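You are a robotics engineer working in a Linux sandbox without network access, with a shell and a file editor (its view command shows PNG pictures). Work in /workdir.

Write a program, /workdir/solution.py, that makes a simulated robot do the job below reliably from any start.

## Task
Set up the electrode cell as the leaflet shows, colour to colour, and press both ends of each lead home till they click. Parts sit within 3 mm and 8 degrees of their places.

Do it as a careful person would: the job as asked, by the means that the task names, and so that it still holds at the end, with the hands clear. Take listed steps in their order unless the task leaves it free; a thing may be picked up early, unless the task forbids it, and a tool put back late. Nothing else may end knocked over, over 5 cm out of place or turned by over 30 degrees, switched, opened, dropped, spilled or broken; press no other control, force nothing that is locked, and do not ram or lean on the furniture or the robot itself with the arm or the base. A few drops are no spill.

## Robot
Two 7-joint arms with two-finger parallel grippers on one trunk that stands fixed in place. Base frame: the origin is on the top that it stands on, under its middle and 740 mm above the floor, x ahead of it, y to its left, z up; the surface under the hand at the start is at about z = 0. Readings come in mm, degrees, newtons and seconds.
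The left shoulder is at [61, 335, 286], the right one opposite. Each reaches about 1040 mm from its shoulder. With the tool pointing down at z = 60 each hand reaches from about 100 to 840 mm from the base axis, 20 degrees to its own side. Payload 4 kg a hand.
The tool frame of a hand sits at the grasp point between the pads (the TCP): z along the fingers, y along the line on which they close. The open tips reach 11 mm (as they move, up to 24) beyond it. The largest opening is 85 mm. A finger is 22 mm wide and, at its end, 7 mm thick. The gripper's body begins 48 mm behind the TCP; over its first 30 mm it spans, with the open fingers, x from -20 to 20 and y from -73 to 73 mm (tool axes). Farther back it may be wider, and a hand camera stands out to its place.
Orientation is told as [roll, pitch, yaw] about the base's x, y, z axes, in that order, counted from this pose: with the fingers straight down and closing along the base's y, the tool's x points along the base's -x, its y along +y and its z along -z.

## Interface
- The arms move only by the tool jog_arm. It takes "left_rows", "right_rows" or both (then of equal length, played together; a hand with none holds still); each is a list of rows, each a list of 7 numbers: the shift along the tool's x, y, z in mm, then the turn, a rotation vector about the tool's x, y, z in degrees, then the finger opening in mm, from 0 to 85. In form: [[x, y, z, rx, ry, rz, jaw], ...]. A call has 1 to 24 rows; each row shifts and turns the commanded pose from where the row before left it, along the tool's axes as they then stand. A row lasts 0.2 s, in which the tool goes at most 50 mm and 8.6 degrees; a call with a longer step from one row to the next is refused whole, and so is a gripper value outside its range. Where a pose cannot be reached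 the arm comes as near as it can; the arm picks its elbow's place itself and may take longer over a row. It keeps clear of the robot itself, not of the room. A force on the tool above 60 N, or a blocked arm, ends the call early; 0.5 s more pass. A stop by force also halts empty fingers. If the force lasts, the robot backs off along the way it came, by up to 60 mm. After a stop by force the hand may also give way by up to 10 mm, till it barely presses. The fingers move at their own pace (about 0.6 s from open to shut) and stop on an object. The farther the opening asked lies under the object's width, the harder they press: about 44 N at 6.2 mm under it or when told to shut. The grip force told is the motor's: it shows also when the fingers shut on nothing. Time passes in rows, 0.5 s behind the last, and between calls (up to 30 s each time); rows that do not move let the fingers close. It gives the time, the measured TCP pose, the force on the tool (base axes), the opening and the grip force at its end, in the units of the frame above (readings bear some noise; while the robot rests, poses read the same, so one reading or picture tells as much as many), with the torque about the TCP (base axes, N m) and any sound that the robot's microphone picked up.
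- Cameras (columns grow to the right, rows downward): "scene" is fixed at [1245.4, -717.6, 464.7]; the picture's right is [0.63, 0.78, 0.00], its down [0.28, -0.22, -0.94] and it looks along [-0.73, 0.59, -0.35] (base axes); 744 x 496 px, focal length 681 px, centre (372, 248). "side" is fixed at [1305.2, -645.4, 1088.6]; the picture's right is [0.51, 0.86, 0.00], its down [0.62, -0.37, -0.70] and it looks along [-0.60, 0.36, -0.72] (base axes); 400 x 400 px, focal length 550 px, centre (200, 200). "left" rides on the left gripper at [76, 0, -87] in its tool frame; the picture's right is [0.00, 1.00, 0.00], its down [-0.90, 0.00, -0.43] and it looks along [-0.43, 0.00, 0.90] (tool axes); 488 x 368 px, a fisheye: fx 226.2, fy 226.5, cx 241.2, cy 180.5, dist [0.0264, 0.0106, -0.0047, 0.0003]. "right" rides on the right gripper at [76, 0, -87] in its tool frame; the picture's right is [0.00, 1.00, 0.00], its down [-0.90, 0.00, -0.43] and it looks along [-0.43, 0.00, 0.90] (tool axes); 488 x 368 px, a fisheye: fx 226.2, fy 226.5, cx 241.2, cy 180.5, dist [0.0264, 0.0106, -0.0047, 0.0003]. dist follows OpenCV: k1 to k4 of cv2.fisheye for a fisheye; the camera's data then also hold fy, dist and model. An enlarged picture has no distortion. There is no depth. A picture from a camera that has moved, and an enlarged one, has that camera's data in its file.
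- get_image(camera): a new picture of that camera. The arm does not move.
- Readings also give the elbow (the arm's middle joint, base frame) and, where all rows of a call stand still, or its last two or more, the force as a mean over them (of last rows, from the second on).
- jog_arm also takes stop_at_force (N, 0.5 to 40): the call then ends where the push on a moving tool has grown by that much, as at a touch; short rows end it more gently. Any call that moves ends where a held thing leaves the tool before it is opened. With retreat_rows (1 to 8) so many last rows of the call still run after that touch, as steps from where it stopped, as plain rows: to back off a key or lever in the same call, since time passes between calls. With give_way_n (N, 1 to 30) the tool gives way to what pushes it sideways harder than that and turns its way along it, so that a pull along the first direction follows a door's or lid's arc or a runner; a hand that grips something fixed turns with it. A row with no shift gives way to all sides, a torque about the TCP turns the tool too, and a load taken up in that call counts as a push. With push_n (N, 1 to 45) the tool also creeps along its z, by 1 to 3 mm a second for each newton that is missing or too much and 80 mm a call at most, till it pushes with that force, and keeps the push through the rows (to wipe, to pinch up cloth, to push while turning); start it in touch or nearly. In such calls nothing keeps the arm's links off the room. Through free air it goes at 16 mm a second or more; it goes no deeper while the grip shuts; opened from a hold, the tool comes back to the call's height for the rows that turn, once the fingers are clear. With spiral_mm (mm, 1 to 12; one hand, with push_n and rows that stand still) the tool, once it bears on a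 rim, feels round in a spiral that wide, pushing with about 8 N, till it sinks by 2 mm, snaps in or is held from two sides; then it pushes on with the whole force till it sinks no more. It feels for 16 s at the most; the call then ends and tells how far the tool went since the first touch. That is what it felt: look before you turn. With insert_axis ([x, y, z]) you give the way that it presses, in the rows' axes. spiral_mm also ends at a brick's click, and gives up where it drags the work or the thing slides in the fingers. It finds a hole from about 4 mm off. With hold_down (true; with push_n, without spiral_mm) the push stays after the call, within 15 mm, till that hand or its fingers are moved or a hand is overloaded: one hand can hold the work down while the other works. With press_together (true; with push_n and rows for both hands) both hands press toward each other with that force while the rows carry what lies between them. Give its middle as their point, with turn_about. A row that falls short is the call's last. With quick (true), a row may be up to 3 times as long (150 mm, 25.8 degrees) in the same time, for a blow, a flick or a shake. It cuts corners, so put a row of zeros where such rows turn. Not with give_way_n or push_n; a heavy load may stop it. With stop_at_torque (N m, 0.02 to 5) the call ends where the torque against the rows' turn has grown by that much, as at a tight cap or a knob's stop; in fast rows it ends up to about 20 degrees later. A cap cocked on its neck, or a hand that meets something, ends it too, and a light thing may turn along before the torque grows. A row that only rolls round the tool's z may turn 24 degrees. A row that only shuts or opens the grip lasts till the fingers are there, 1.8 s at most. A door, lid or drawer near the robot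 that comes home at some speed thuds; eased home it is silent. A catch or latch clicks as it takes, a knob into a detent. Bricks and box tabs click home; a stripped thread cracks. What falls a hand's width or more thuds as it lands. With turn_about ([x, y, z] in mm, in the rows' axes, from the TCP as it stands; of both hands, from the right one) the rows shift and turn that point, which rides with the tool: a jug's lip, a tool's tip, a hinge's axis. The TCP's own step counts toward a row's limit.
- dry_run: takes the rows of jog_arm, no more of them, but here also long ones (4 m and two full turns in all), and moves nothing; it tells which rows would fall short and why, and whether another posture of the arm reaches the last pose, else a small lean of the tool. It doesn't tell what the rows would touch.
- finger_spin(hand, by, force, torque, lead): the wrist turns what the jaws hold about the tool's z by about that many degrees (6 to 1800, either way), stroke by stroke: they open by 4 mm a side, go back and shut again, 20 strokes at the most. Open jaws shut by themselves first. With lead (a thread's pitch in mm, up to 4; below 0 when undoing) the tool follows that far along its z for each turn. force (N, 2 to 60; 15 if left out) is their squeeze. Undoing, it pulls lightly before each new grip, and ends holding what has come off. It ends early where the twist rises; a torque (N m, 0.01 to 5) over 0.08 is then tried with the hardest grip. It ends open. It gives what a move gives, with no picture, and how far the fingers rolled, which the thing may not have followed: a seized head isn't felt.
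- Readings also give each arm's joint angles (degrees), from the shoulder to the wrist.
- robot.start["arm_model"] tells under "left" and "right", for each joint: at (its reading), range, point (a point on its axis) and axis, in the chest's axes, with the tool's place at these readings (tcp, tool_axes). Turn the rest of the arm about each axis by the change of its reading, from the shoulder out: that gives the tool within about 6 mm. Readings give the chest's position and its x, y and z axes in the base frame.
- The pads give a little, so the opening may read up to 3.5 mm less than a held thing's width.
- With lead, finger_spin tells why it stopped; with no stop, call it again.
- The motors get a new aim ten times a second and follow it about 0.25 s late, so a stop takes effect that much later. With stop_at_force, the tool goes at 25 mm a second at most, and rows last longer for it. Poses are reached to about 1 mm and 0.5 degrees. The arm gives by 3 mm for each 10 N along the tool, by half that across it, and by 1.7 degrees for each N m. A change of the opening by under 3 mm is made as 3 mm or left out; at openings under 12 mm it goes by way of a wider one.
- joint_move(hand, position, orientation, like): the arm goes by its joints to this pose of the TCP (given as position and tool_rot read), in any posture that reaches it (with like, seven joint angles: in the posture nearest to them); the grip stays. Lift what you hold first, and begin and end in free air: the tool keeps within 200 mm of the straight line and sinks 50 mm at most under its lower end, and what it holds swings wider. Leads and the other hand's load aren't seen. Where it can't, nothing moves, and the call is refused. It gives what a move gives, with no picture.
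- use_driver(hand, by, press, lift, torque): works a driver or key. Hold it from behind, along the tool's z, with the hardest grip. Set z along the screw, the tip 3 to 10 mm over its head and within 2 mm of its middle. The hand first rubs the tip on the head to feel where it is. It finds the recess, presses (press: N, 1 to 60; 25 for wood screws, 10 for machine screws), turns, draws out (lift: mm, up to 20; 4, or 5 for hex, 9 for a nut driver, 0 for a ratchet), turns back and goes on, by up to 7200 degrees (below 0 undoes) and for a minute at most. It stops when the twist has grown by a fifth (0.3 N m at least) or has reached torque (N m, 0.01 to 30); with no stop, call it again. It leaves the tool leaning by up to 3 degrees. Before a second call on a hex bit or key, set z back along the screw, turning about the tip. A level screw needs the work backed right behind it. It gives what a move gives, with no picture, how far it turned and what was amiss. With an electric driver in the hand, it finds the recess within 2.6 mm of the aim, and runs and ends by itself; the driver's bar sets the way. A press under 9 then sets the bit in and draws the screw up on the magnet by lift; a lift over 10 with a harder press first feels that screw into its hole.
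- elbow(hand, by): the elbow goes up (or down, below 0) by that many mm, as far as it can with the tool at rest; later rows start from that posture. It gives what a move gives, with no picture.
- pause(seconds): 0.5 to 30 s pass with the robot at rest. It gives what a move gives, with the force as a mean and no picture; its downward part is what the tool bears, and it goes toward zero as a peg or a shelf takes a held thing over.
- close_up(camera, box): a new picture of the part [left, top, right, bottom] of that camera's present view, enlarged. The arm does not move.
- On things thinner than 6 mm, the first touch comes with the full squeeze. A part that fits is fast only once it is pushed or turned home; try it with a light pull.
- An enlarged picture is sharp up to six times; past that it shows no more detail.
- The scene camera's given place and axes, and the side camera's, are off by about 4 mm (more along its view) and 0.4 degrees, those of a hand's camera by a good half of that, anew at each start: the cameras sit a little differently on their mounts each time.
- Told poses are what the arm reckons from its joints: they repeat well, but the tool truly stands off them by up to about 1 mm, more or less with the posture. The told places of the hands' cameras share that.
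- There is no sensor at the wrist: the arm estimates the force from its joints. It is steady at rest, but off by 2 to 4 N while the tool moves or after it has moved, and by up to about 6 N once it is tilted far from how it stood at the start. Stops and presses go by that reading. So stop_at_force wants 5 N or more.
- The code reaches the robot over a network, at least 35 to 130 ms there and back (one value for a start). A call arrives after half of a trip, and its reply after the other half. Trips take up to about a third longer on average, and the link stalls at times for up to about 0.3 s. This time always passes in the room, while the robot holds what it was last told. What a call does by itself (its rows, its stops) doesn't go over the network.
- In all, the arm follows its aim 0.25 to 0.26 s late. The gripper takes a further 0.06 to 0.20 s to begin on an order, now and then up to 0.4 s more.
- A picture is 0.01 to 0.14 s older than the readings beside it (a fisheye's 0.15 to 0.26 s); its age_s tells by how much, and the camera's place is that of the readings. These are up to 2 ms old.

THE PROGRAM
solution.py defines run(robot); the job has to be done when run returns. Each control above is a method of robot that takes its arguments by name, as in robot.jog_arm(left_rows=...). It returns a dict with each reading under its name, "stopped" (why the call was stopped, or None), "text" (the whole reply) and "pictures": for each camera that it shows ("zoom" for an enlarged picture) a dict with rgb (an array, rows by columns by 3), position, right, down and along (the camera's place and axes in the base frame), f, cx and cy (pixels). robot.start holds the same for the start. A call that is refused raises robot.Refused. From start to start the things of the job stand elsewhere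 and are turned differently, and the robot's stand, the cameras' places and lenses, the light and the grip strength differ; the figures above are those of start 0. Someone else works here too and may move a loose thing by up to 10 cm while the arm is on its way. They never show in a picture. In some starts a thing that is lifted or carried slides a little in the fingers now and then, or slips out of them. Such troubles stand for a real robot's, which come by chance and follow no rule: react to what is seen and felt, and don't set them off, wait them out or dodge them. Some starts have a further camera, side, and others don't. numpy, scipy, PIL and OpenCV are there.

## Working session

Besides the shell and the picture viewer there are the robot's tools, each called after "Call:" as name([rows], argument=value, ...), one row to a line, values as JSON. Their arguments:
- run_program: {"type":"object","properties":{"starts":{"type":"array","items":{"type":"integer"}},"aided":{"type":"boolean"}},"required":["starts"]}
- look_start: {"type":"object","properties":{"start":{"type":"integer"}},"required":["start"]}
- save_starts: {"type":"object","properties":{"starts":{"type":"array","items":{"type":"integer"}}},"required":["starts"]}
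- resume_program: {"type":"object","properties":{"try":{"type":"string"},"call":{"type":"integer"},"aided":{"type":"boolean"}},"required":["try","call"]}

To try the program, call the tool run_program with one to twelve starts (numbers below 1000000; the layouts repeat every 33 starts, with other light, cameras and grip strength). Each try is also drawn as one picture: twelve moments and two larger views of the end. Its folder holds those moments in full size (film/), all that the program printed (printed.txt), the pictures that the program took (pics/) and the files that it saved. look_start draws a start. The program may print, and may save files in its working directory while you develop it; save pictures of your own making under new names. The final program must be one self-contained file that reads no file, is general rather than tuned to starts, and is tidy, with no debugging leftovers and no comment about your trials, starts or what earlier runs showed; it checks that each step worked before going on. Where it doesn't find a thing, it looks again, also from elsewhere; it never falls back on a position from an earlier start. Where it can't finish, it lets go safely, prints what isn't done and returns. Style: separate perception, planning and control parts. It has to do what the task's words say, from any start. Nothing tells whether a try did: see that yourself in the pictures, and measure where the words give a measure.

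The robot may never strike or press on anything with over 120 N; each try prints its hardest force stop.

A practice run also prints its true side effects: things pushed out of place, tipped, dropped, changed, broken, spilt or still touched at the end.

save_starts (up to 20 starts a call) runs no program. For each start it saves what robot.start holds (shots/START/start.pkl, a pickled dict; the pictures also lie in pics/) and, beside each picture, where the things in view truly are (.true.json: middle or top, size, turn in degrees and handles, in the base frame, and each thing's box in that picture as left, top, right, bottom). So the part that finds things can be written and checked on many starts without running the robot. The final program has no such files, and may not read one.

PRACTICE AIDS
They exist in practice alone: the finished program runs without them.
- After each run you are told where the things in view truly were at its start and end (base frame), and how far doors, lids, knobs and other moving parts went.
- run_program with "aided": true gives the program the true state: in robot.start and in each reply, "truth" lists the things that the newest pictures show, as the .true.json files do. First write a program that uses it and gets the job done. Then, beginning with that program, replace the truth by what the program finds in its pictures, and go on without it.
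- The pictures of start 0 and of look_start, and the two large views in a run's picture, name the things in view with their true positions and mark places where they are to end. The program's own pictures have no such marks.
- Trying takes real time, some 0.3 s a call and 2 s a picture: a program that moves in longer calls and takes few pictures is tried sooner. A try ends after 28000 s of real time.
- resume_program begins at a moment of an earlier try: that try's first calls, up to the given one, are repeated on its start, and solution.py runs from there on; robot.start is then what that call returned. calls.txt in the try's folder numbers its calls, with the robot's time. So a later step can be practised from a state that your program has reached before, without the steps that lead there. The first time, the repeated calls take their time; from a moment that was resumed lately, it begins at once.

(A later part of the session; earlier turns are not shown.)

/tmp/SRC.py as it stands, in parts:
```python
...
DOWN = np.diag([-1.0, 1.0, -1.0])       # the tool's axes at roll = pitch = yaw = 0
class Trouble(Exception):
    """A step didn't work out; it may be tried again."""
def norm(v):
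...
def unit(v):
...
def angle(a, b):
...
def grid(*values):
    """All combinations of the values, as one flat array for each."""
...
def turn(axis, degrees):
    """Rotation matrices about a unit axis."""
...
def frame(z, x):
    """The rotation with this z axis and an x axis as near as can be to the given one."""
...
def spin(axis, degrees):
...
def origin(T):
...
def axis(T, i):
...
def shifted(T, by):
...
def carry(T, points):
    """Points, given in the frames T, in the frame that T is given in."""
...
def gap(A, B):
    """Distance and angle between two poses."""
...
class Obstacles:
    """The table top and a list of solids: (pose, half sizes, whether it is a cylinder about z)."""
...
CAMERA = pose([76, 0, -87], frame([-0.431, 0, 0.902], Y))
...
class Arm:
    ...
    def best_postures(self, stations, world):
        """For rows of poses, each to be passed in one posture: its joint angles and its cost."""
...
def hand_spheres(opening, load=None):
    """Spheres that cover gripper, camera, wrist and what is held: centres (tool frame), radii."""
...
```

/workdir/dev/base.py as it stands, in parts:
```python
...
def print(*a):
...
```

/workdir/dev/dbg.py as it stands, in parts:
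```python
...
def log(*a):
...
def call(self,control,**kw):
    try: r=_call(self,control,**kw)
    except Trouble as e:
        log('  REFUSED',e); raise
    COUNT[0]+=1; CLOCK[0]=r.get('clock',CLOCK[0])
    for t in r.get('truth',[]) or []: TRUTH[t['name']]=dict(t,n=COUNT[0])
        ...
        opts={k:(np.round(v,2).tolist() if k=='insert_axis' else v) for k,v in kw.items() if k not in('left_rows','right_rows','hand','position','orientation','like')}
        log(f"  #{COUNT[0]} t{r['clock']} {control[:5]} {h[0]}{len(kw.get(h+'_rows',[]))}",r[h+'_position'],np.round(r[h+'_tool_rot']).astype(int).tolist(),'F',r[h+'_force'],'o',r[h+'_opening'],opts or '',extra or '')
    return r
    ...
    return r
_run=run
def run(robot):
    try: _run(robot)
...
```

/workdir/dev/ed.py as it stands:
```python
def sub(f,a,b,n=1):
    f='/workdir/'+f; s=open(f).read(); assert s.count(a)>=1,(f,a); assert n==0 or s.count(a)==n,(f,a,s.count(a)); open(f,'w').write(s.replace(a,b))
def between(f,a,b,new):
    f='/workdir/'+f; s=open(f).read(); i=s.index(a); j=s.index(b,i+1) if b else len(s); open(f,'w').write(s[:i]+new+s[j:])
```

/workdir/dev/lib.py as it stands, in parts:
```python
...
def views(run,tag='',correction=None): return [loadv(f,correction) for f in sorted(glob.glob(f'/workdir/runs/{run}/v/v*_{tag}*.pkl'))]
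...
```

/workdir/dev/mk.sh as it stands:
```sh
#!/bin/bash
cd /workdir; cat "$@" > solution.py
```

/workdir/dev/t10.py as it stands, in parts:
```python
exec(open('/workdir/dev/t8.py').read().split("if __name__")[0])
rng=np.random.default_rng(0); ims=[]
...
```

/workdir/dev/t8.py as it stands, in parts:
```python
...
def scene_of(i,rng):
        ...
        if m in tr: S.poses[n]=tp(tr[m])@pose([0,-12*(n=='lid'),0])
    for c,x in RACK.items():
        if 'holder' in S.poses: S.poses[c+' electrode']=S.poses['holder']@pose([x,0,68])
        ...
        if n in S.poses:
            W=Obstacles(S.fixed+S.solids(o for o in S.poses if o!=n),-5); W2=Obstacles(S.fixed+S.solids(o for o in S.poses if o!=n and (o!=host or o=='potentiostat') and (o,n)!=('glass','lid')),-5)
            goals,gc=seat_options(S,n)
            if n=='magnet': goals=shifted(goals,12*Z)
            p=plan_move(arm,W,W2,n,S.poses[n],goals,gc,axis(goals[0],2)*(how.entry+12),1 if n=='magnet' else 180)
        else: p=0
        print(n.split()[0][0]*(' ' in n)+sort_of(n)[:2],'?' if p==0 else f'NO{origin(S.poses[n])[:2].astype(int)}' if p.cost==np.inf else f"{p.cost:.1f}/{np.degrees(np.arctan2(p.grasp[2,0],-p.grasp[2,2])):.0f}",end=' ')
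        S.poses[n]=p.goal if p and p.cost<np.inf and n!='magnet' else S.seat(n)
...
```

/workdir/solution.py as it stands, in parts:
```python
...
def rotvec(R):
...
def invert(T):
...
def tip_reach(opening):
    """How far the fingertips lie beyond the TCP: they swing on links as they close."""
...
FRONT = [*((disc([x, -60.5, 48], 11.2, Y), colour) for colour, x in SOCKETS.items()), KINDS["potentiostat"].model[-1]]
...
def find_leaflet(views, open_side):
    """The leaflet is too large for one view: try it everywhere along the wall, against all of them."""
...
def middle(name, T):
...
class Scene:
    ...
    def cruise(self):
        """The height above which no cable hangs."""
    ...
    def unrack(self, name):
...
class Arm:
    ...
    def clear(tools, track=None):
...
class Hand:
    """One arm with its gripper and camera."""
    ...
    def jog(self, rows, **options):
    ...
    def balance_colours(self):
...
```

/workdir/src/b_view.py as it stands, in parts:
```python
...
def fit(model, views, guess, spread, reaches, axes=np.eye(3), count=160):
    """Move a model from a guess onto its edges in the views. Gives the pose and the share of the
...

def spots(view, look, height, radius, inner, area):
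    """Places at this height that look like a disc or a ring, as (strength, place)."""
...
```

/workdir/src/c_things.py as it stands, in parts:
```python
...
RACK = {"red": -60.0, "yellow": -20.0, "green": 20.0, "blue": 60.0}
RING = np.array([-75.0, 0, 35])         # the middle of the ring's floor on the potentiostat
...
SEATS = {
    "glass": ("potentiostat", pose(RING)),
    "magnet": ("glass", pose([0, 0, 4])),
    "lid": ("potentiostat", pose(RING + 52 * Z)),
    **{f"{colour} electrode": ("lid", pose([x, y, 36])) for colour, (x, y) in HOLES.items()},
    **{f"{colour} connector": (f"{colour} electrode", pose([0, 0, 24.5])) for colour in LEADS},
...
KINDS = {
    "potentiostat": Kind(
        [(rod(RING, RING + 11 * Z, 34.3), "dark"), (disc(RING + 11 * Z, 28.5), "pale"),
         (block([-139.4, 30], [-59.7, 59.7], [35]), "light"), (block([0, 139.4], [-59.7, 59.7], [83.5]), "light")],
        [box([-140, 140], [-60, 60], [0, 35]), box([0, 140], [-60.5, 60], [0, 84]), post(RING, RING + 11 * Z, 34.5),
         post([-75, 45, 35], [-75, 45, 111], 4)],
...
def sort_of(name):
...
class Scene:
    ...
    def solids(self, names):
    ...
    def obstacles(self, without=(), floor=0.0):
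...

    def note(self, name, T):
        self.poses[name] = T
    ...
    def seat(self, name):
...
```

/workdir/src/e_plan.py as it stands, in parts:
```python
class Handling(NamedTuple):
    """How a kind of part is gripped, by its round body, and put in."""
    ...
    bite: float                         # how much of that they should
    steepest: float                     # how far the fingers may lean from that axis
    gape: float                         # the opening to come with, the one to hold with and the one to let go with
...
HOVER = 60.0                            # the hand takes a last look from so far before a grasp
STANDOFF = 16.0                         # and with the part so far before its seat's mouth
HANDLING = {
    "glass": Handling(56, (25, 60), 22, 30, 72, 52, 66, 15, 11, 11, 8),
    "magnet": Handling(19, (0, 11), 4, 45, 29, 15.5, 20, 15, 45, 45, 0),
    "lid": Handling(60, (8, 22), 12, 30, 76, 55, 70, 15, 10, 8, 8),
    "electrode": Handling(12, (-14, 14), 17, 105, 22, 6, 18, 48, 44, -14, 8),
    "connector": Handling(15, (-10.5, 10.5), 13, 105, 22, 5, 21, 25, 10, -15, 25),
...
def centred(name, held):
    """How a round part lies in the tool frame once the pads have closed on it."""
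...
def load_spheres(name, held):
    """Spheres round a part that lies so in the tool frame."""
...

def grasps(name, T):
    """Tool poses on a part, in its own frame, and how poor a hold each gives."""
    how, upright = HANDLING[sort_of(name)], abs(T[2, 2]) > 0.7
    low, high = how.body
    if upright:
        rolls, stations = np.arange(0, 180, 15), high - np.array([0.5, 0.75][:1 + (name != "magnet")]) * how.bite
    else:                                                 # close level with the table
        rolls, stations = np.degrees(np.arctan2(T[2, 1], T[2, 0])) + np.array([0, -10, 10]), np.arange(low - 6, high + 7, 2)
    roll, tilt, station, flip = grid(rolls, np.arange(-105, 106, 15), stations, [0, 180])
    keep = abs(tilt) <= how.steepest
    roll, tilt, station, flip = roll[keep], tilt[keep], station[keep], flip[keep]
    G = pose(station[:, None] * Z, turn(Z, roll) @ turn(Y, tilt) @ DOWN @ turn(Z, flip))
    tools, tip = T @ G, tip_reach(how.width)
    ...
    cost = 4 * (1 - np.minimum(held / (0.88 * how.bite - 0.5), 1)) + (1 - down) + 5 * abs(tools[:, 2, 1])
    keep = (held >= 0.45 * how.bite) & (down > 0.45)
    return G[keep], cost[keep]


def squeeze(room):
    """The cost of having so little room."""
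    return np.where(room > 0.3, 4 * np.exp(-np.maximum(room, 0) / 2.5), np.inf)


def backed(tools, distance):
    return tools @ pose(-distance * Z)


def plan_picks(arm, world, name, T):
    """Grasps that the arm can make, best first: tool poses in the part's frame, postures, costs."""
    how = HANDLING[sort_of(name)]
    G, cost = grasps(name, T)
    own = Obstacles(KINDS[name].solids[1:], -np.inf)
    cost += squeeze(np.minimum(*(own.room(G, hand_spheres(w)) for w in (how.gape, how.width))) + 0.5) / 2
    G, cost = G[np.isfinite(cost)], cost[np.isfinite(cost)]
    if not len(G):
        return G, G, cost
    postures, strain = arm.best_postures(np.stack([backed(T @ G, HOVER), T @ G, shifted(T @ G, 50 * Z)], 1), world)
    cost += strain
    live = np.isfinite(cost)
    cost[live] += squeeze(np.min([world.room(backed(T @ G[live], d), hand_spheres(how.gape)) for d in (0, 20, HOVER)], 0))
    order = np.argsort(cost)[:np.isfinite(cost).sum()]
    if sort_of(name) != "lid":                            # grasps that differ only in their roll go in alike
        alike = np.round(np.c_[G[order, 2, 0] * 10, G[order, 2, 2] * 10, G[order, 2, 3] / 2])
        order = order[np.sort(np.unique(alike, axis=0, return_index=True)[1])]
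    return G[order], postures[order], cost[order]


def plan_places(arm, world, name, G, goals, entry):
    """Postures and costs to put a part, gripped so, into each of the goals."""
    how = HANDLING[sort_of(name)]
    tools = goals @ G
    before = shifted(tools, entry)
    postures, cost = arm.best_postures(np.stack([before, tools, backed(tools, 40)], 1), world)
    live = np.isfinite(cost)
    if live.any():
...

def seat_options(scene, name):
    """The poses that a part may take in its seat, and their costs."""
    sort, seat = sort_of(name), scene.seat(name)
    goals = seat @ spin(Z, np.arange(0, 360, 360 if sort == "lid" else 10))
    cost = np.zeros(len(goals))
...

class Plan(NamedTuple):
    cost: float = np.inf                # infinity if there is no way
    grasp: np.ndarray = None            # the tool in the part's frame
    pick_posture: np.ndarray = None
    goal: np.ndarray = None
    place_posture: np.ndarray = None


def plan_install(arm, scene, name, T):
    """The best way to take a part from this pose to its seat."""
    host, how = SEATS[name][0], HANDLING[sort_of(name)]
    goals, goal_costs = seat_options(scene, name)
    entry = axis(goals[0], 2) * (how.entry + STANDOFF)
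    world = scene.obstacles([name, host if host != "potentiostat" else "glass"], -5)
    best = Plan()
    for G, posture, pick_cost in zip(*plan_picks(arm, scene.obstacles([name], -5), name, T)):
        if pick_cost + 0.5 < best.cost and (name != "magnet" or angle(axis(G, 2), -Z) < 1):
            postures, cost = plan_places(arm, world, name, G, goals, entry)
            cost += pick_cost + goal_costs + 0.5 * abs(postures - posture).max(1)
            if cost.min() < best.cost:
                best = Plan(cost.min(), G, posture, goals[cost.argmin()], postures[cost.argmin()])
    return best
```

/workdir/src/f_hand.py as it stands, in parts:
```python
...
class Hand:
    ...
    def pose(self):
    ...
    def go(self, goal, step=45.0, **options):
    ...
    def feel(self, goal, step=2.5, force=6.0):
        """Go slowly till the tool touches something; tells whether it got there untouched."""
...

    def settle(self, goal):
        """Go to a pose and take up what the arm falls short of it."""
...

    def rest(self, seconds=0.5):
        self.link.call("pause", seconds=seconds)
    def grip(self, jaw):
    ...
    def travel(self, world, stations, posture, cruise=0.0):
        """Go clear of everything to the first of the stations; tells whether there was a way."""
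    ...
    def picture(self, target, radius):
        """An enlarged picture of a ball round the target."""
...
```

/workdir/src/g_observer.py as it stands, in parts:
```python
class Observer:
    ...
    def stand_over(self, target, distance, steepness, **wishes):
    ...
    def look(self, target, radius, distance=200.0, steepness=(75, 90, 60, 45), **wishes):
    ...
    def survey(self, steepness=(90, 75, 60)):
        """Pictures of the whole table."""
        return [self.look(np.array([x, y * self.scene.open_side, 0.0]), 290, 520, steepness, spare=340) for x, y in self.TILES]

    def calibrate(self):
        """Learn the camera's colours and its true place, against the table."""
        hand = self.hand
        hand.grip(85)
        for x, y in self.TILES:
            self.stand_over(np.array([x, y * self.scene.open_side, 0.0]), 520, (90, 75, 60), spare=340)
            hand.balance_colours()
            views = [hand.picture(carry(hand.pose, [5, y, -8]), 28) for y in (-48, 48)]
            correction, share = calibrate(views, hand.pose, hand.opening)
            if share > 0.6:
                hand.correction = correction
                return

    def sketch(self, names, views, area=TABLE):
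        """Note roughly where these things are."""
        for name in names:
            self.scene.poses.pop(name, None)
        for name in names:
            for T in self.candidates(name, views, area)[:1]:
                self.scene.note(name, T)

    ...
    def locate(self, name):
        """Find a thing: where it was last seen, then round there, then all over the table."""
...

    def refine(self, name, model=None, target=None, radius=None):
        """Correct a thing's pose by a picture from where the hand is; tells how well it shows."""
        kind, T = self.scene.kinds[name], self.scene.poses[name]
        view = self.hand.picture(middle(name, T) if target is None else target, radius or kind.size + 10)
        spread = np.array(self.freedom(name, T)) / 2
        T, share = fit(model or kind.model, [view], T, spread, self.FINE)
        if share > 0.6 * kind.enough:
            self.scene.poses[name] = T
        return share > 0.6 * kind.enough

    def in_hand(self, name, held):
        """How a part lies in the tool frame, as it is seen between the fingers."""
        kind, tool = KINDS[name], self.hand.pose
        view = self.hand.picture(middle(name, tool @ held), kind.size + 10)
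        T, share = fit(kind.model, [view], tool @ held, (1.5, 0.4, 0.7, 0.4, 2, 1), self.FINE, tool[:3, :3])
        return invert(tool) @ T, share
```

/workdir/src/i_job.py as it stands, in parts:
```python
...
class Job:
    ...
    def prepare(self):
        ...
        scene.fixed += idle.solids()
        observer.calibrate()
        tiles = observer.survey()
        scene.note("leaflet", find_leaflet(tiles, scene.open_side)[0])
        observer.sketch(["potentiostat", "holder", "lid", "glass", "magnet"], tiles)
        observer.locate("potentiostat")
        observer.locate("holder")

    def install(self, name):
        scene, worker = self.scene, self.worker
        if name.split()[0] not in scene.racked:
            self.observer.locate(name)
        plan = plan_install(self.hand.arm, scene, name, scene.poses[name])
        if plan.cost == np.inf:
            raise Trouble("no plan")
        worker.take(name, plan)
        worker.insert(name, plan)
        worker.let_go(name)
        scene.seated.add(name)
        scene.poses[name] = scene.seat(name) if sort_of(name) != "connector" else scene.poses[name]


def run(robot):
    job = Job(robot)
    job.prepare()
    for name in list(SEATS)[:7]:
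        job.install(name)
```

View /tmp/v.png

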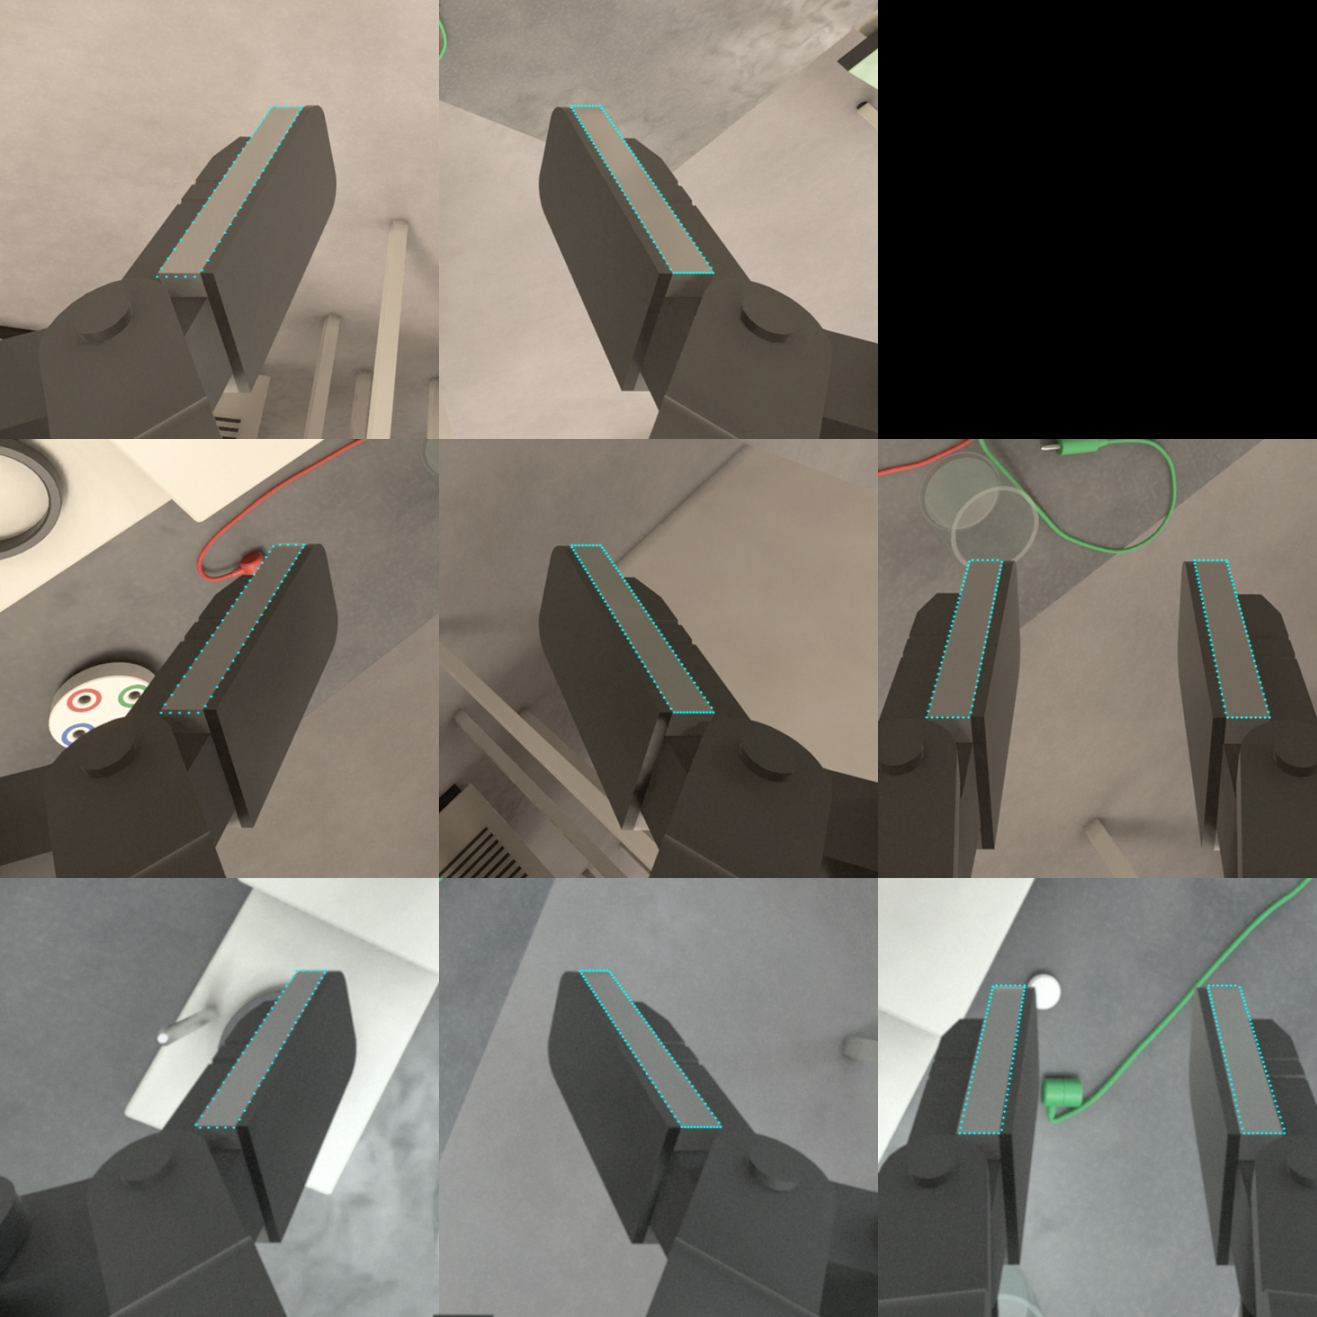

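```bash
cd /workdir; cat > /tmp/ed5.py <<'E'
exec(open('/workdir/dev/ed.py').read())
between('src/b_view.py','def calibrate(','def spots(','''def calibrate(series, height):
    """From where a hand's camera is told to be to where it is, in the tool frame.

    Each series holds tool poses that differ only in their roll, and where one mark of known height
    was seen from each. Through a camera that is put right, the mark stays in its place.
    """
    count = 6 + 3 * len(series)
    rows = [np.c_[np.diag([0.4] * 3 + [230.0] * 3), np.zeros((6, count - 5))]]
    for i, sightings in enumerate(series):
        mark = np.eye(count)[6 + 3 * i:9 + 3 * i]
        rows.append(1.4 * np.r_[mark[2], height])
        for tool, seen in sightings:
            R, ray = tool[:3, :3], seen - origin(tool @ CAMERA)
            change = np.c_[R, np.cross(R.T, ray).T, np.zeros((3, count - 6))]
            rows.append((7 * np.eye(3) - 6 * np.outer(unit(ray), unit(ray))) @ np.c_[change - mark, -seen])
    rows = np.vstack(rows)
    shift, twist = np.linalg.lstsq(rows[:, :-1], rows[:, -1], rcond=None)[0][:6].reshape(2, 3)
    return pose(origin(CAMERA) + shift, turn(unit(twist), np.degrees(norm(twist)))) @ pose(-origin(CAMERA))


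''')
between('src/g_observer.py','    def calibrate(','    def sketch(','''    def calibrate(self):
        """Learn the camera's true place by rolling the hand over the ring."""
        hand, world, series = self.hand, self.scene.obstacles(), []
        ring = self.scene.poses["potentiostat"] @ pose(RING + 11 * Z)
        model = [(corners - RING - 11 * Z, look) for corners, look in KINDS["potentiostat"].model[:2]]
        hand.grip(30)
        for height in (250, 95):
            tools = pose(origin(ring) + height * Z, DOWN @ turn(Z, np.arange(0, 360, 15)))
            postures, cost = hand.arm.best_postures(tools[:, None], world)
            cost += 3 * abs(postures[:, 6])
            if cost.min() < np.inf and hand.travel(world, [tools[cost.argmin()]], postures[cost.argmin()]):
                sightings = []
                for roll in (-110, 0, 110):
                    hand.go(tools[cost.argmin()] @ spin(Z, roll))
                    T, share = fit(model, [hand.picture(origin(ring), 50)], ring, (5, 5, 5, 0.3, 0.3, 0.01), (8, 6, 4, *self.FINE))
                    sightings += [(hand.pose, origin(T))] * int(share > 0.4)
                series.append(sightings)
        hand.correction = calibrate(series, ring[2, 3])

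''')
between('src/f_hand.py','    def settle(','    def rest(','''    def line_up(self, goal, way, distances, point=(0, 0, 0)):
        """Come along a line to these distances before a goal. The arm lags behind its aim, steadily
        while it keeps its way: gives the aim that takes this point of the tool to its place."""
        aim = goal
        for distance in distances:
            if not self.feel(shifted(aim, -distance * way), 5):
                raise Trouble("something is in the hand's way")
            aim = shifted(goal, np.clip(carry(self.aim, point) - carry(self.pose, point), -3, 3))
        return aim

''')
# ---- planner
between('src/e_plan.py','def grasps(name, T):','    G = pose(station','''def grasps(name, T):
    """Tool poses on a part, in its own frame, and how poor a hold each gives."""
    how, upright = HANDLING[sort_of(name)], abs(T[2, 2]) > 0.7
    low, high = how.body
    if upright:
        rolls, stations = np.arange(0, 180, 15), high - np.array([0.5, 0.75][:1 + (name != "magnet")]) * how.bite
    else:                                                 # close level with the table
        rolls, stations = np.degrees(np.arctan2(T[2, 1], T[2, 0])) + np.array([0, -10, 10]), np.arange(low - 6, high + 7, 2)
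    roll, tilt, station, flip = grid(rolls, np.arange(-150, 151, 15), stations, [0, 180])
    keep = abs(tilt) <= (45 if upright else 150)
    roll, tilt, station, flip = roll[keep], tilt[keep], station[keep], flip[keep]
''')
between('src/e_plan.py','    keep = (held >= 0.45','def seat_options','''    keep = (held >= 0.45 * how.bite) & (down > 0.45)
    G, cost = G[keep], cost[keep]
    own = Obstacles(KINDS[name].solids[1:], -np.inf)
    cost += squeeze(np.minimum(*(own.room(G, hand_spheres(w)) for w in (how.gape, how.width))) + 0.5) / 2
    return G[np.isfinite(cost)], cost[np.isfinite(cost)]


def squeeze(room):
    """The cost of having so little room."""
    return np.where(room > 0.3, 4 * np.exp(-np.maximum(room, 0) / 2.5), np.inf)


def backed(tools, distance):
    return tools @ pose(-distance * Z)


def cheapest(cost, likeness=None):
    """The indices of the finite costs, lowest first; of those that are alike, only the lowest."""
    order = np.argsort(cost)[:np.isfinite(cost).sum()]
    if likeness is None or not len(order):
        return order
    return order[np.sort(np.unique(np.round(likeness[order]), axis=0, return_index=True)[1])]


def manner(name, G):
    """What tells grasps apart as a part goes in: their roll doesn't, unless the part's own does."""
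    return np.c_[G[:, 2, 0] * 10, G[:, 2, 2] * 10, G[:, 2, 3] / 2, G[:, 0, :2] * 10 * (name == "lid"),
                 G[:, 0, :3] * (sort_of(name) == "connector")]


def reach_costs(arm, world, tools, gape):
    """Postures and costs to come to these tool poses with open fingers, and to lift from them."""
    postures, cost = arm.best_postures(np.stack([backed(tools, HOVER), tools, shifted(tools, 50 * Z)], 1), world)
    live = np.isfinite(cost)
    cost[live] += squeeze(np.min([world.room(backed(tools[live], d), hand_spheres(gape)) for d in (0, 20, HOVER)], 0))
    return postures, cost


def seat_costs(arm, scene, name, G, goals):
    """Postures and costs to put a part, gripped so, into each of the goals."""
    host, how = SEATS[name][0], HANDLING[sort_of(name)]
    world = scene.obstacles([name, host if host != "potentiostat" else "glass"], -5)
    tools = goals @ G
    before = shifted(tools, axis(goals[0], 2) * (how.entry + STANDOFF))
    postures, cost = arm.best_postures(np.stack([before, tools, backed(tools, 40)], 1), world)
    if angle(axis(G, 2), -Z) > how.steepest + 1:
        cost += np.inf
    live = np.isfinite(cost)
    if live.any():
        closed, open_ = hand_spheres(how.width), hand_spheres(how.leave)
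        cost[live] += squeeze(np.min([world.room(before[live], closed), world.room(tools[live], closed),
                                      *(world.room(backed(tools[live], d), open_) for d in (0, 15, 40))], 0))
    return postures, cost


''')
sub('src/e_plan.py','360 if sort == "lid" else 10','360 if sort == "lid" else 5 if sort == "connector" else 10')
sub('src/e_plan.py','Handling(19, (0, 11), 4, 45,','Handling(19, (0, 11), 4, 0,')
sub('src/e_plan.py',"# how far the fingers may lean from that axis","# how far the fingers may lean from that axis as it goes in")
between('src/e_plan.py','class Plan(NamedTuple)',None,'''class Plan(NamedTuple):
    cost: float = np.inf                # infinity if there is no way
    grasp: np.ndarray = None            # the tool in the part's frame
    gape: float = 0.0
    pick_posture: np.ndarray = None
    goal: np.ndarray = None             # the part's pose
    place_posture: np.ndarray = None


def plan_install(arm, scene, name):
    """The best way to take a part from where it is to its seat."""
    T, gape, best = scene.poses[name], HANDLING[sort_of(name)].gape, Plan()
    goals, goal_costs = seat_options(scene, name)
    G, hold_costs = grasps(name, T)
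    if not len(G):
        return best
    picks, pick_costs = reach_costs(arm, scene.obstacles([name], -5), T @ G, gape)
    pick_costs += hold_costs
    for i in cheapest(pick_costs, manner(name, G)):
        if pick_costs[i] + 0.5 < best.cost:
            postures, cost = seat_costs(arm, scene, name, G[i], goals)
            cost += pick_costs[i] + goal_costs + 0.5 * abs(postures - picks[i]).max(1)
            if cost.min() < best.cost:
                best = Plan(cost.min(), G[i], gape, picks[i], goals[cost.argmin()], postures[cost.argmin()])
    return best


def handy_poses(arm, scene, name):
    """Poses on free spots before the potentiostat, and the costs of taking a part from them to its seat."""
    T, how, world = scene.poses[name], HANDLING[sort_of(name)], scene.obstacles([name], -5)
    x, y, yaw = grid(np.arange(-190, 171, 60), [-150, -195, -240], np.arange(0, 360, 30))
    places = carry(scene.poses["potentiostat"], np.c_[x, y, 0 * x])
    height = how.width / 2 if abs(T[2, 2]) < 0.7 else T[2, 3] - scene.ground(name)
    room = Obstacles(world.solids, -np.inf).distance(places + 8 * Z) - KINDS[name].size
    poses = pose(places + height * Z, turn(Z, yaw) @ T[:3, :3])[room > 10]
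    goals, goal_costs = seat_options(scene, name)
    G, hold_costs = grasps(name, poses[0] if len(poses) else T)
    kinds = cheapest(hold_costs, manner(name, G))[:60]
    rest = np.array([hold_costs[i] + (seat_costs(arm, scene, name, G[i], goals)[1] + goal_costs).min() for i in kinds])
    cost = np.full(len(poses), np.inf)
    for i in cheapest(rest)[:4 * bool(len(poses))]:
        cost = np.minimum(cost, rest[i] + reach_costs(arm, world, poses @ G[kinds[i]], how.gape)[1])
    return poses, cost + 2 * np.exp(-room[room > 10] / 25)


def plan_fetch(arm, scene, name):
    """The best way to put a part down where it is handy. For that any hold will do, also a skew one,
    in which the closing fingers turn it. The cost is that of going on from there."""
    T, how, world = scene.poses[name], HANDLING[sort_of(name)], scene.obstacles([name], -5)
    poses, onward = handy_poses(arm, scene, name)
    G, hold_costs = grasps(name, T)
    if not len(G) or not np.isfinite(onward).any():
        return Plan()
    poses, onward = poses[np.isfinite(onward)], onward[np.isfinite(onward)]
    distance, degrees = gap(T, poses)
    best, lowest = Plan(), np.inf
    for skew in [0] if abs(T[2, 2]) > 0.7 else [0, -20, 20, -40, 40, -55, 55]:
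        K, gape = spin(T[2, :3], skew), how.gape + 32 * np.sin(np.radians(abs(skew)))
        picks, pick_costs = reach_costs(arm, world, T @ K @ G, gape)
        pick_costs += hold_costs + (skew / 28) ** 2 + squeeze(
            Obstacles(KINDS[name].solids, -np.inf).room(K @ G, hand_spheres(gape)) + 2)
        for i in cheapest(pick_costs, np.c_[G[:, :3, 2] * 10, G[:, :3, 0]])[:3]:
            if pick_costs[i] + onward.min() < lowest:
                postures, cost = reach_costs(arm, world, poses @ G[i], how.gape)
                cost += pick_costs[i] + onward + distance / 250 + degrees / 90 + 0.5 * abs(postures - picks[i]).max(1)
                if cost.min() < lowest:
                    j, lowest = cost.argmin(), cost.min()
                    best = Plan(onward[j], K @ G[i], gape, picks[i], poses[j], postures[j])
    return best
''')
sub('src/c_things.py','''    def note(self''','''    def ground(self, name):
        """The height of what a thing stands on."""
        line = self.poses[name][:3, 3] * [1, 1, 0] + np.arange(0.5, self.poses[name][2, 3] + 2)[:, None] * Z
        return float((Obstacles(self.solids(["potentiostat", "holder"])).distance(line) < 0).sum())

    def note(self''')
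sub('dev/t8.py',"""            W=Obstacles(S.fixed+S.solids(o for o in S.poses if o!=n),-5); W2=Obstacles(S.fixed+S.solids(o for o in S.poses if o!=n and (o!=host or o=='potentiostat') and (o,n)!=('glass','lid')),-5)
            goals,gc=seat_options(S,n)
            if n=='magnet': goals=shifted(goals,12*Z)
            p=plan_move(arm,W,W2,n,S.poses[n],goals,gc,axis(goals[0],2)*(how.entry+12),1 if n=='magnet' else 180)
""","""            p=plan_install(arm,S,n)
            if p.cost>7:
                f=plan_fetch(arm,S,n); print(f'<{p.cost:.0f}>{f.cost:.1f}',end=' ')
                if f.cost<p.cost-2: S.poses[n]=f.goal; p=plan_install(arm,S,n)
""")
sub('dev/t8.py',"""        print(n.split()[0]""","""        if 'ele' not in n or p and p.cost>5: print(n.split()[0]""")
sub('dev/t8.py',"""    for c,x in RACK.items():""","""    if 'leaflet' not in S.poses: S.poses['leaflet']=pose([600,-side*190,0],turn(Z,90+90*side))
    for c,x in RACK.items():""")
E
python /tmp/ed5.py; time python dev/t8.py
```

```text
 0 [ 530 -118] gl 0.7/-15 ma 2.5/0 li 1.4/-30 <inf>5.2 bco 6.6/-45 gco 6.2/-90 rco 4.5/-75 <inf>inf bpl NO[847 -91] gpl 4.3/90 rpl 3.6/90 5s
 1 [ 530 -118] gl 0.8/-15 ma 1.5/0 li 1.1/-30 <inf>4.3 bco 5.6/-45 <inf>5.0 gco 6.1/75 <inf>4.0 rco 5.3/-45 <inf>inf bpl NO[844   7] <inf>inf gpl NO[ 879 -261] <inf>2.9 rpl 3.7/90 9s
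 2 [ 580 -118] gl 0.8/-15 ma 1.3/0 li 1.0/-15 bco 6.1/-45 gco 4.3/-75 <8>4.1 rco 5.0/-75 <inf>2.9 bpl 4.0/90 gpl 4.7/-75 <inf>inf rpl NO[ 898 -151] 6s
 3 [ 430 -118] gl 1.2/-30 ma 2.2/0 <inf>0.6 li 1.1/-15 <inf>4.7 bco 6.1/45 <12>7.2 gco 8.4/-75 <8>4.0 rco 5.3/75 <inf>2.9 bpl 3.5/90 gpl 3.6/90 rpl 3.3/90 9s
 4 [ 530 -118] gl 0.9/-15 ma 1.5/0 li 1.7/-30 <inf>4.2 bco 5.7/45 <inf>3.9 gco 5.0/-75 rco 4.4/-45 <inf>2.9 bpl 3.6/90 gpl 3.4/90 rpl 5.2/-75 7s
 5 [ 530 -118] gl 1.2/-30 ma 1.4/0 li 1.0/-15 <10>5.1 bco 5.8/45 gco 5.7/-75 <inf>4.5 rco 5.4/-60 bpl 5.4/-75 gpl 4.4/-75 <inf>inf rpl NO[ 859 -147] 6s
 6 [ 630 -118] gl 0.8/0 ma 1.4/0 li 2.8/-30 bco 6.2/60 gco 6.2/90 <inf>5.4 rco 6.0/-60 <inf>inf bpl NO[943   8] <inf>2.9 gpl 3.7/90 <inf>inf rpl NO[ 856 -148] 6s
 7 [ 530 -118] gl 0.6/0 ma 1.4/0 li 1.0/-30 bco 5.4/-45 <8>5.2 gco 6.4/90 <12>4.2 rco 5.1/-45 bpl 4.6/-75 gpl 3.8/-75 <inf>2.8 rpl 3.9/-90 6s
 8 [470 118] gl 1.6/-30 ma 3.2/0 li 0.8/-15 bco 5.3/45 gco 6.5/-90 rco 6.3/45 bpl 5.2/-90 <inf>3.0 gpl 3.7/-90 rpl 4.4/-75 3s
 9 [ 530 -118] gl 0.6/0 <inf>1.4 ma 1.6/0 li 0.9/-15 bco 5.6/-45 <10>5.1 gco 6.4/75 <7>3.8 rco 4.7/-45 <inf>3.0 bpl 3.8/90 gpl 5.0/-75 <inf>2.9 rpl 3.6/90 9s
10 [ 630 -118] gl 0.7/15 ma 1.3/0 li 2.4/-30 <inf>inf bco NO[844 -46] <inf>3.4 gco 4.3/-75 <inf>inf rco NO[487 101] <inf>inf bpl NO[943   3] <inf>inf gpl NO[1005 -247] rpl 6.5/-75 6s
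11 [570 118] gl 0.8/-15 ma 2.3/0 li 2.2/-30 bco 3.3/-75 gco 5.8/45 rco 4.4/-90 bpl 4.2/-90 gpl 4.0/75 rpl 4.0/75 2s
12 [ 530 -118] gl 2.2/-30 ma 1.5/0 li 1.3/-30 bco 5.6/-60 gco 5.4/75 rco 4.1/-75 bpl 4.1/-75 gpl 3.8/-75 <inf>2.8 rpl 4.1/-90 4s
13 [ 580 -118] gl 0.6/-15 ma 2.9/0 li 0.8/-15 <10>5.8 bco 7.1/-45 gco 6.3/90 rco 6.3/90 <inf>inf bpl NO[921 -91] <inf>inf gpl NO[ 903 -251] rpl 4.4/-75 5s
14 [ 530 -118] gl 0.8/15 ma 1.4/0 li 1.4/-30 <inf>4.9 bco 6.4/-45 gco 5.9/-90 <inf>4.1 rco 4.8/-75 <inf>inf bpl NO[844   6] gpl 4.3/90 rpl 4.3/-75 7s
15 [ 530 -118] gl 1.0/-15 <inf>1.7 ma 1.9/0 li 1.4/-15 <7>4.4 bco 5.1/-45 <8>5.2 gco 6.4/90 rco 5.8/-45 <inf>inf bpl NO[844   5] <inf>2.9 gpl 3.6/90 <inf>2.9 rpl 3.5/90 8s
16 [ 530 -118] gl 0.8/-15 ma 1.4/0 li 0.9/-15 bco 5.6/-60 gco 6.0/-90 rco 6.0/-60 bpl 3.7/-75 gpl 3.7/-90 <inf>2.9 rpl 3.9/90 4s
17 [ 530 -118] gl 0.7/-15 ma 1.9/0 li 1.8/-30 <inf>4.6 bco 5.6/45 gco 5.8/-90 rco 5.8/-90 <inf>inf bpl NO[844 -32] gpl 5.2/-75 rpl 3.5/-75 4s
18 [ 580 -118] gl 0.6/15 ma 2.0/0 li 1.0/-30 <inf>5.6 bco 7.2/-45 <7>3.6 gco 4.2/-75 rco 5.3/-75 <inf>inf bpl NO[894   7] <inf>2.8 gpl 3.7/90 rpl 4.9/-90 7s
19 [ 530 -118] gl 0.6/0 ma 1.9/0 li 1.4/-30 bco 6.0/-45 gco 4.2/-75 <7>4.0 rco 4.3/-75 <inf>inf bpl NO[905 -87] <inf>2.8 gpl 4.2/75 <inf>inf rpl NO[ 844 -100] 7s
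real	1m59.790s
user	1m58.475s
sys	0m1.400s
```

```bash
cd /workdir; cat > /tmp/ed6.py <<'E'
exec(open('/workdir/dev/ed.py').read())
sub('src/e_plan.py','def grasps(name, T):','def grasps(name, T, least=0.45):')
sub('src/e_plan.py','(held >= 0.45 * how.bite)','(held >= least * how.bite)')
sub('src/e_plan.py','''    G, hold_costs = grasps(name, T)
    if not len(G) or''','''    G, hold_costs = grasps(name, T, 0.2)
    if not len(G) or''')
E
python /tmp/ed6.py
cat > src/h_worker.py <<'E'


class Worker:
    """Takes parts and puts them where they belong."""

    def __init__(self, hand, scene, observer):
        self.hand, self.scene, self.observer = hand, scene, observer
        self.held = None                # the part's pose in the tool frame

    def travel(self, stations, posture):
        if not self.hand.travel(self.scene.obstacles(), stations, posture, self.scene.cruise()):
            raise Trouble("the hand finds no way")

    def take(self, name, plan):
        """Grip a part and lift it clear."""
        hand, scene, how = self.hand, self.scene, HANDLING[sort_of(name)]
        expected = scene.poses[name]
        tool = expected @ plan.grasp
        hand.grip(plan.gape)
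        self.travel([backed(tool, HOVER), tool], plan.pick_posture)
        if not self.observer.refine(name):
            raise Trouble(f"the {name} isn't where it was")
        tool = shifted(tool, (origin(scene.poses[name]) - origin(expected)) * [1, 1, 0])
        hand.feel(hand.line_up(tool, axis(tool, 2), (36, 20), tip_reach(how.width) * Z))
        if gap(hand.pose, tool)[0] > 2.5:
            raise Trouble(f"the fingers don't get round the {name}")
        hand.grip(how.hold)
        if not how.width - 3.5 < hand.opening < how.width + 1.5 + plan.gape - how.gape:
            hand.grip(plan.gape)
            raise Trouble(f"the fingers don't hold the {name}")
        self.held = centred(name, invert(hand.pose) @ scene.poses.pop(name))
        hand.load = load_spheres(name, self.held)
        scene.unrack(name)
        hand.go(shifted(hand.aim, 10 * Z), 5)
        hand.go(shifted(hand.aim, how.lift * Z), 20)
        self.check_grip(name)

    def check_grip(self, name):
        how = HANDLING[sort_of(name)]
        if self.hand.opening < (how.width + how.hold) / 2 - 0.5:
            self.scene.poses[name] = shifted(self.hand.pose @ self.held, -self.hand.pose[2, 3] * Z)
            self.held = self.hand.load = None
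            raise Trouble(f"the {name} has slipped out")

    def let_go(self, name, opening):
        hand = self.hand
        self.scene.poses[name] = hand.pose @ self.held
        hand.go(hand.pose)
        hand.grip(opening)
        self.held = hand.load = None
        if name == "magnet":
            hand.grip(12)
        hand.go(backed(hand.aim, 20), 7)
        hand.go(backed(hand.aim, 30))

    def put_down(self, name, plan):
        """Carry the held part to a free spot and leave it there."""
        hand = self.hand
        tool = plan.goal @ invert(self.held)
        self.travel([shifted(tool, 30 * Z), tool], plan.place_posture)
        self.check_grip(name)
        hand.feel(shifted(tool, 8 * Z), 5) and hand.feel(shifted(tool, -1.5 * Z), 1.5)
        self.let_go(name, hand.opening + 12)

    def insert(self, name, plan):
        """Carry the held part to its seat and put it in."""
        hand, scene, how = self.hand, self.scene, HANDLING[sort_of(name)]
        host = SEATS[name][0]
        in_host, way = invert(scene.poses[host]) @ plan.goal, -axis(plan.goal, 2)
        tool = plan.goal @ invert(self.held)
        self.travel([shifted(tool, -way * (how.entry + STANDOFF)), tool], plan.place_posture)
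        self.check_grip(name)
        self.held, _ = self.observer.in_hand(name, self.held)
        self.observer.refine_seat(name)
        tool = scene.poses[host] @ in_host @ invert(self.held)
        tip = carry(self.held, (how.mouth - how.entry) * Z)
        home = hand.line_up(tool, way, (how.entry + 9, how.entry + 3), tip)
        if name == "magnet":
            hand.feel(home)
            return
        hand.feel(shifted(home, 4 * way), 2)
        if (origin(tool) - origin(hand.pose)) @ way > 2 or how.push > 10:
            hand.jog(np.zeros((2, 6)), push_n=how.push, spiral_mm=4, insert_axis=(way @ hand.pose[:3, :3]).tolist())
            hand.aim = hand.pose
        if (origin(tool) - origin(hand.pose)) @ way > 2.5:
            raise Trouble(f"the {name} doesn't go in")
E
cat > /tmp/ed7.py <<'E'
exec(open('/workdir/dev/ed.py').read())
between('src/g_observer.py','    def refine(',None,'''    def refine(self, name, model=None, target=None, radius=None):
        """Correct a thing's pose by a picture from where the hand is; tells whether it shows there."""
        kind, T = self.scene.kinds[name], self.scene.poses[name]
        view = self.hand.picture(middle(name, T) if target is None else target, radius or kind.size + 10)
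        spread = (1.5, 1.5, 0.3, 0.3, 0.3, 2)
        T, share = fit(model or kind.model, [view], T, spread, self.FINE)
        if share > 0.6 * kind.enough:
            self.scene.poses[name] = T
        return share > 0.6 * kind.enough

    def refine_seat(self, name):
        """Correct where a part's seat is, by what shows of it beyond the held part."""
        sort, host = sort_of(name), SEATS[name][0]
        mouth = carry(self.scene.seat(name), HANDLING[sort].mouth * Z)
        if sort == "plug":
            return self.refine(host, FRONT, mouth, 60)
        if sort == "connector":
            return self.refine(host)
        if sort == "electrode":
            return self.refine(host, None, mouth, 45)
        return False

    def in_hand(self, name, held):
        """How a part lies in the tool frame, as it is seen between the fingers."""
        kind, tool = KINDS[name], self.hand.pose
        view = self.hand.picture(middle(name, tool @ held), kind.size + 10)
        T, share = fit(kind.model, [view], tool @ held, (1.5, 0.5, 0.7, 0.4, 2, 1), self.FINE, tool[:3, :3])
        return invert(tool) @ T, share
''')
between('src/i_job.py','        observer.calibrate()','def run(','''        tiles = observer.survey()
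        scene.note("leaflet", find_leaflet(tiles, scene.open_side)[0])
        observer.sketch(["potentiostat", "holder", "lid", "glass", "magnet"], tiles)
        observer.locate("potentiostat")
        observer.calibrate()
        observer.locate("potentiostat")
        observer.locate("holder")

    def install(self, name):
        scene, worker, arm = self.scene, self.worker, self.hand.arm
        if name.split()[0] not in scene.racked:
            self.observer.locate(name)
        plan = plan_install(arm, scene, name)
        for _ in range(2):
            fetch = plan_fetch(arm, scene, name) if plan.cost > 7 else Plan()
            if fetch.cost < plan.cost - 2:
                worker.take(name, fetch)
                worker.put_down(name, fetch)
                self.observer.locate(name)
                plan = plan_install(arm, scene, name)
        if plan.cost == np.inf:
            raise Trouble("no plan")
        worker.take(name, plan)
        worker.insert(name, plan)
        worker.let_go(name, HANDLING[sort_of(name)].leave)
        scene.seated.add(name)
        if name == "magnet":
            scene.poses[name] = scene.seat(name)
            self.observer.look(origin(scene.poses[name]), 40, 200, (90,), spare=80)


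''')
sub('src/i_job.py','''    for name in list(SEATS)[:7]:
        job.install(name)
''','''    for name in SEATS:
        for _ in range(2):
            try:
                job.install(name)
                break
            except Trouble:
                if job.worker.held is not None:
                    job.worker.let_go(name, 30)
                job.hand.go(backed(job.hand.aim, 40))
''')
sub('src/g_observer.py','''        return [self.look(np.array([x, y * self.scene.open_side, 0.0]), 290, 520, steepness, spare=340) for x, y in self.TILES]
''','''        views = []
        for x, y in self.TILES:
            target = np.array([x, y * self.scene.open_side, 0.0])
            self.stand_over(target, 520, steepness, spare=340)
            if not self.scene.poses and not views:
                self.hand.balance_colours()
            views.append(self.hand.picture(target, 290))
        return views
''')
sub('dev/dbg.py',"""r[h+'_position'],np.round""","""r[h+'_position'],np.round""")
sub('dev/dbg.py',"_run=run","""_lu=Hand.line_up
def lu(self,goal,way,d,point=(0,0,0)):
    a=_lu(self,goal,way,d,point); e=carry(self.pose,point)-carry(goal,point); log('>     line_up miss',e-way*(e@way),'lag',origin(a)-origin(goal)); return a
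Hand.line_up=lu
_cal=calibrate
def calibrate(series,h):
    c=_cal(series,h); log('> calib',origin(c@CAMERA)-origin(CAMERA),np.round(rotvec(c[:3,:3]),2).tolist(),*[np.array([carry(t@c@invert(t),s) for t,s in S]).round(1).tolist() for S in series]); return c
_run=run""")
E
python /tmp/ed7.py; dev/mk.sh src/*.py dev/dbg.py; python -c "exec(open('/workdir/solution.py').read())"; pip list 2>/dev/null | grep -i -E "flake|lint"
```

```text
(no output)
```

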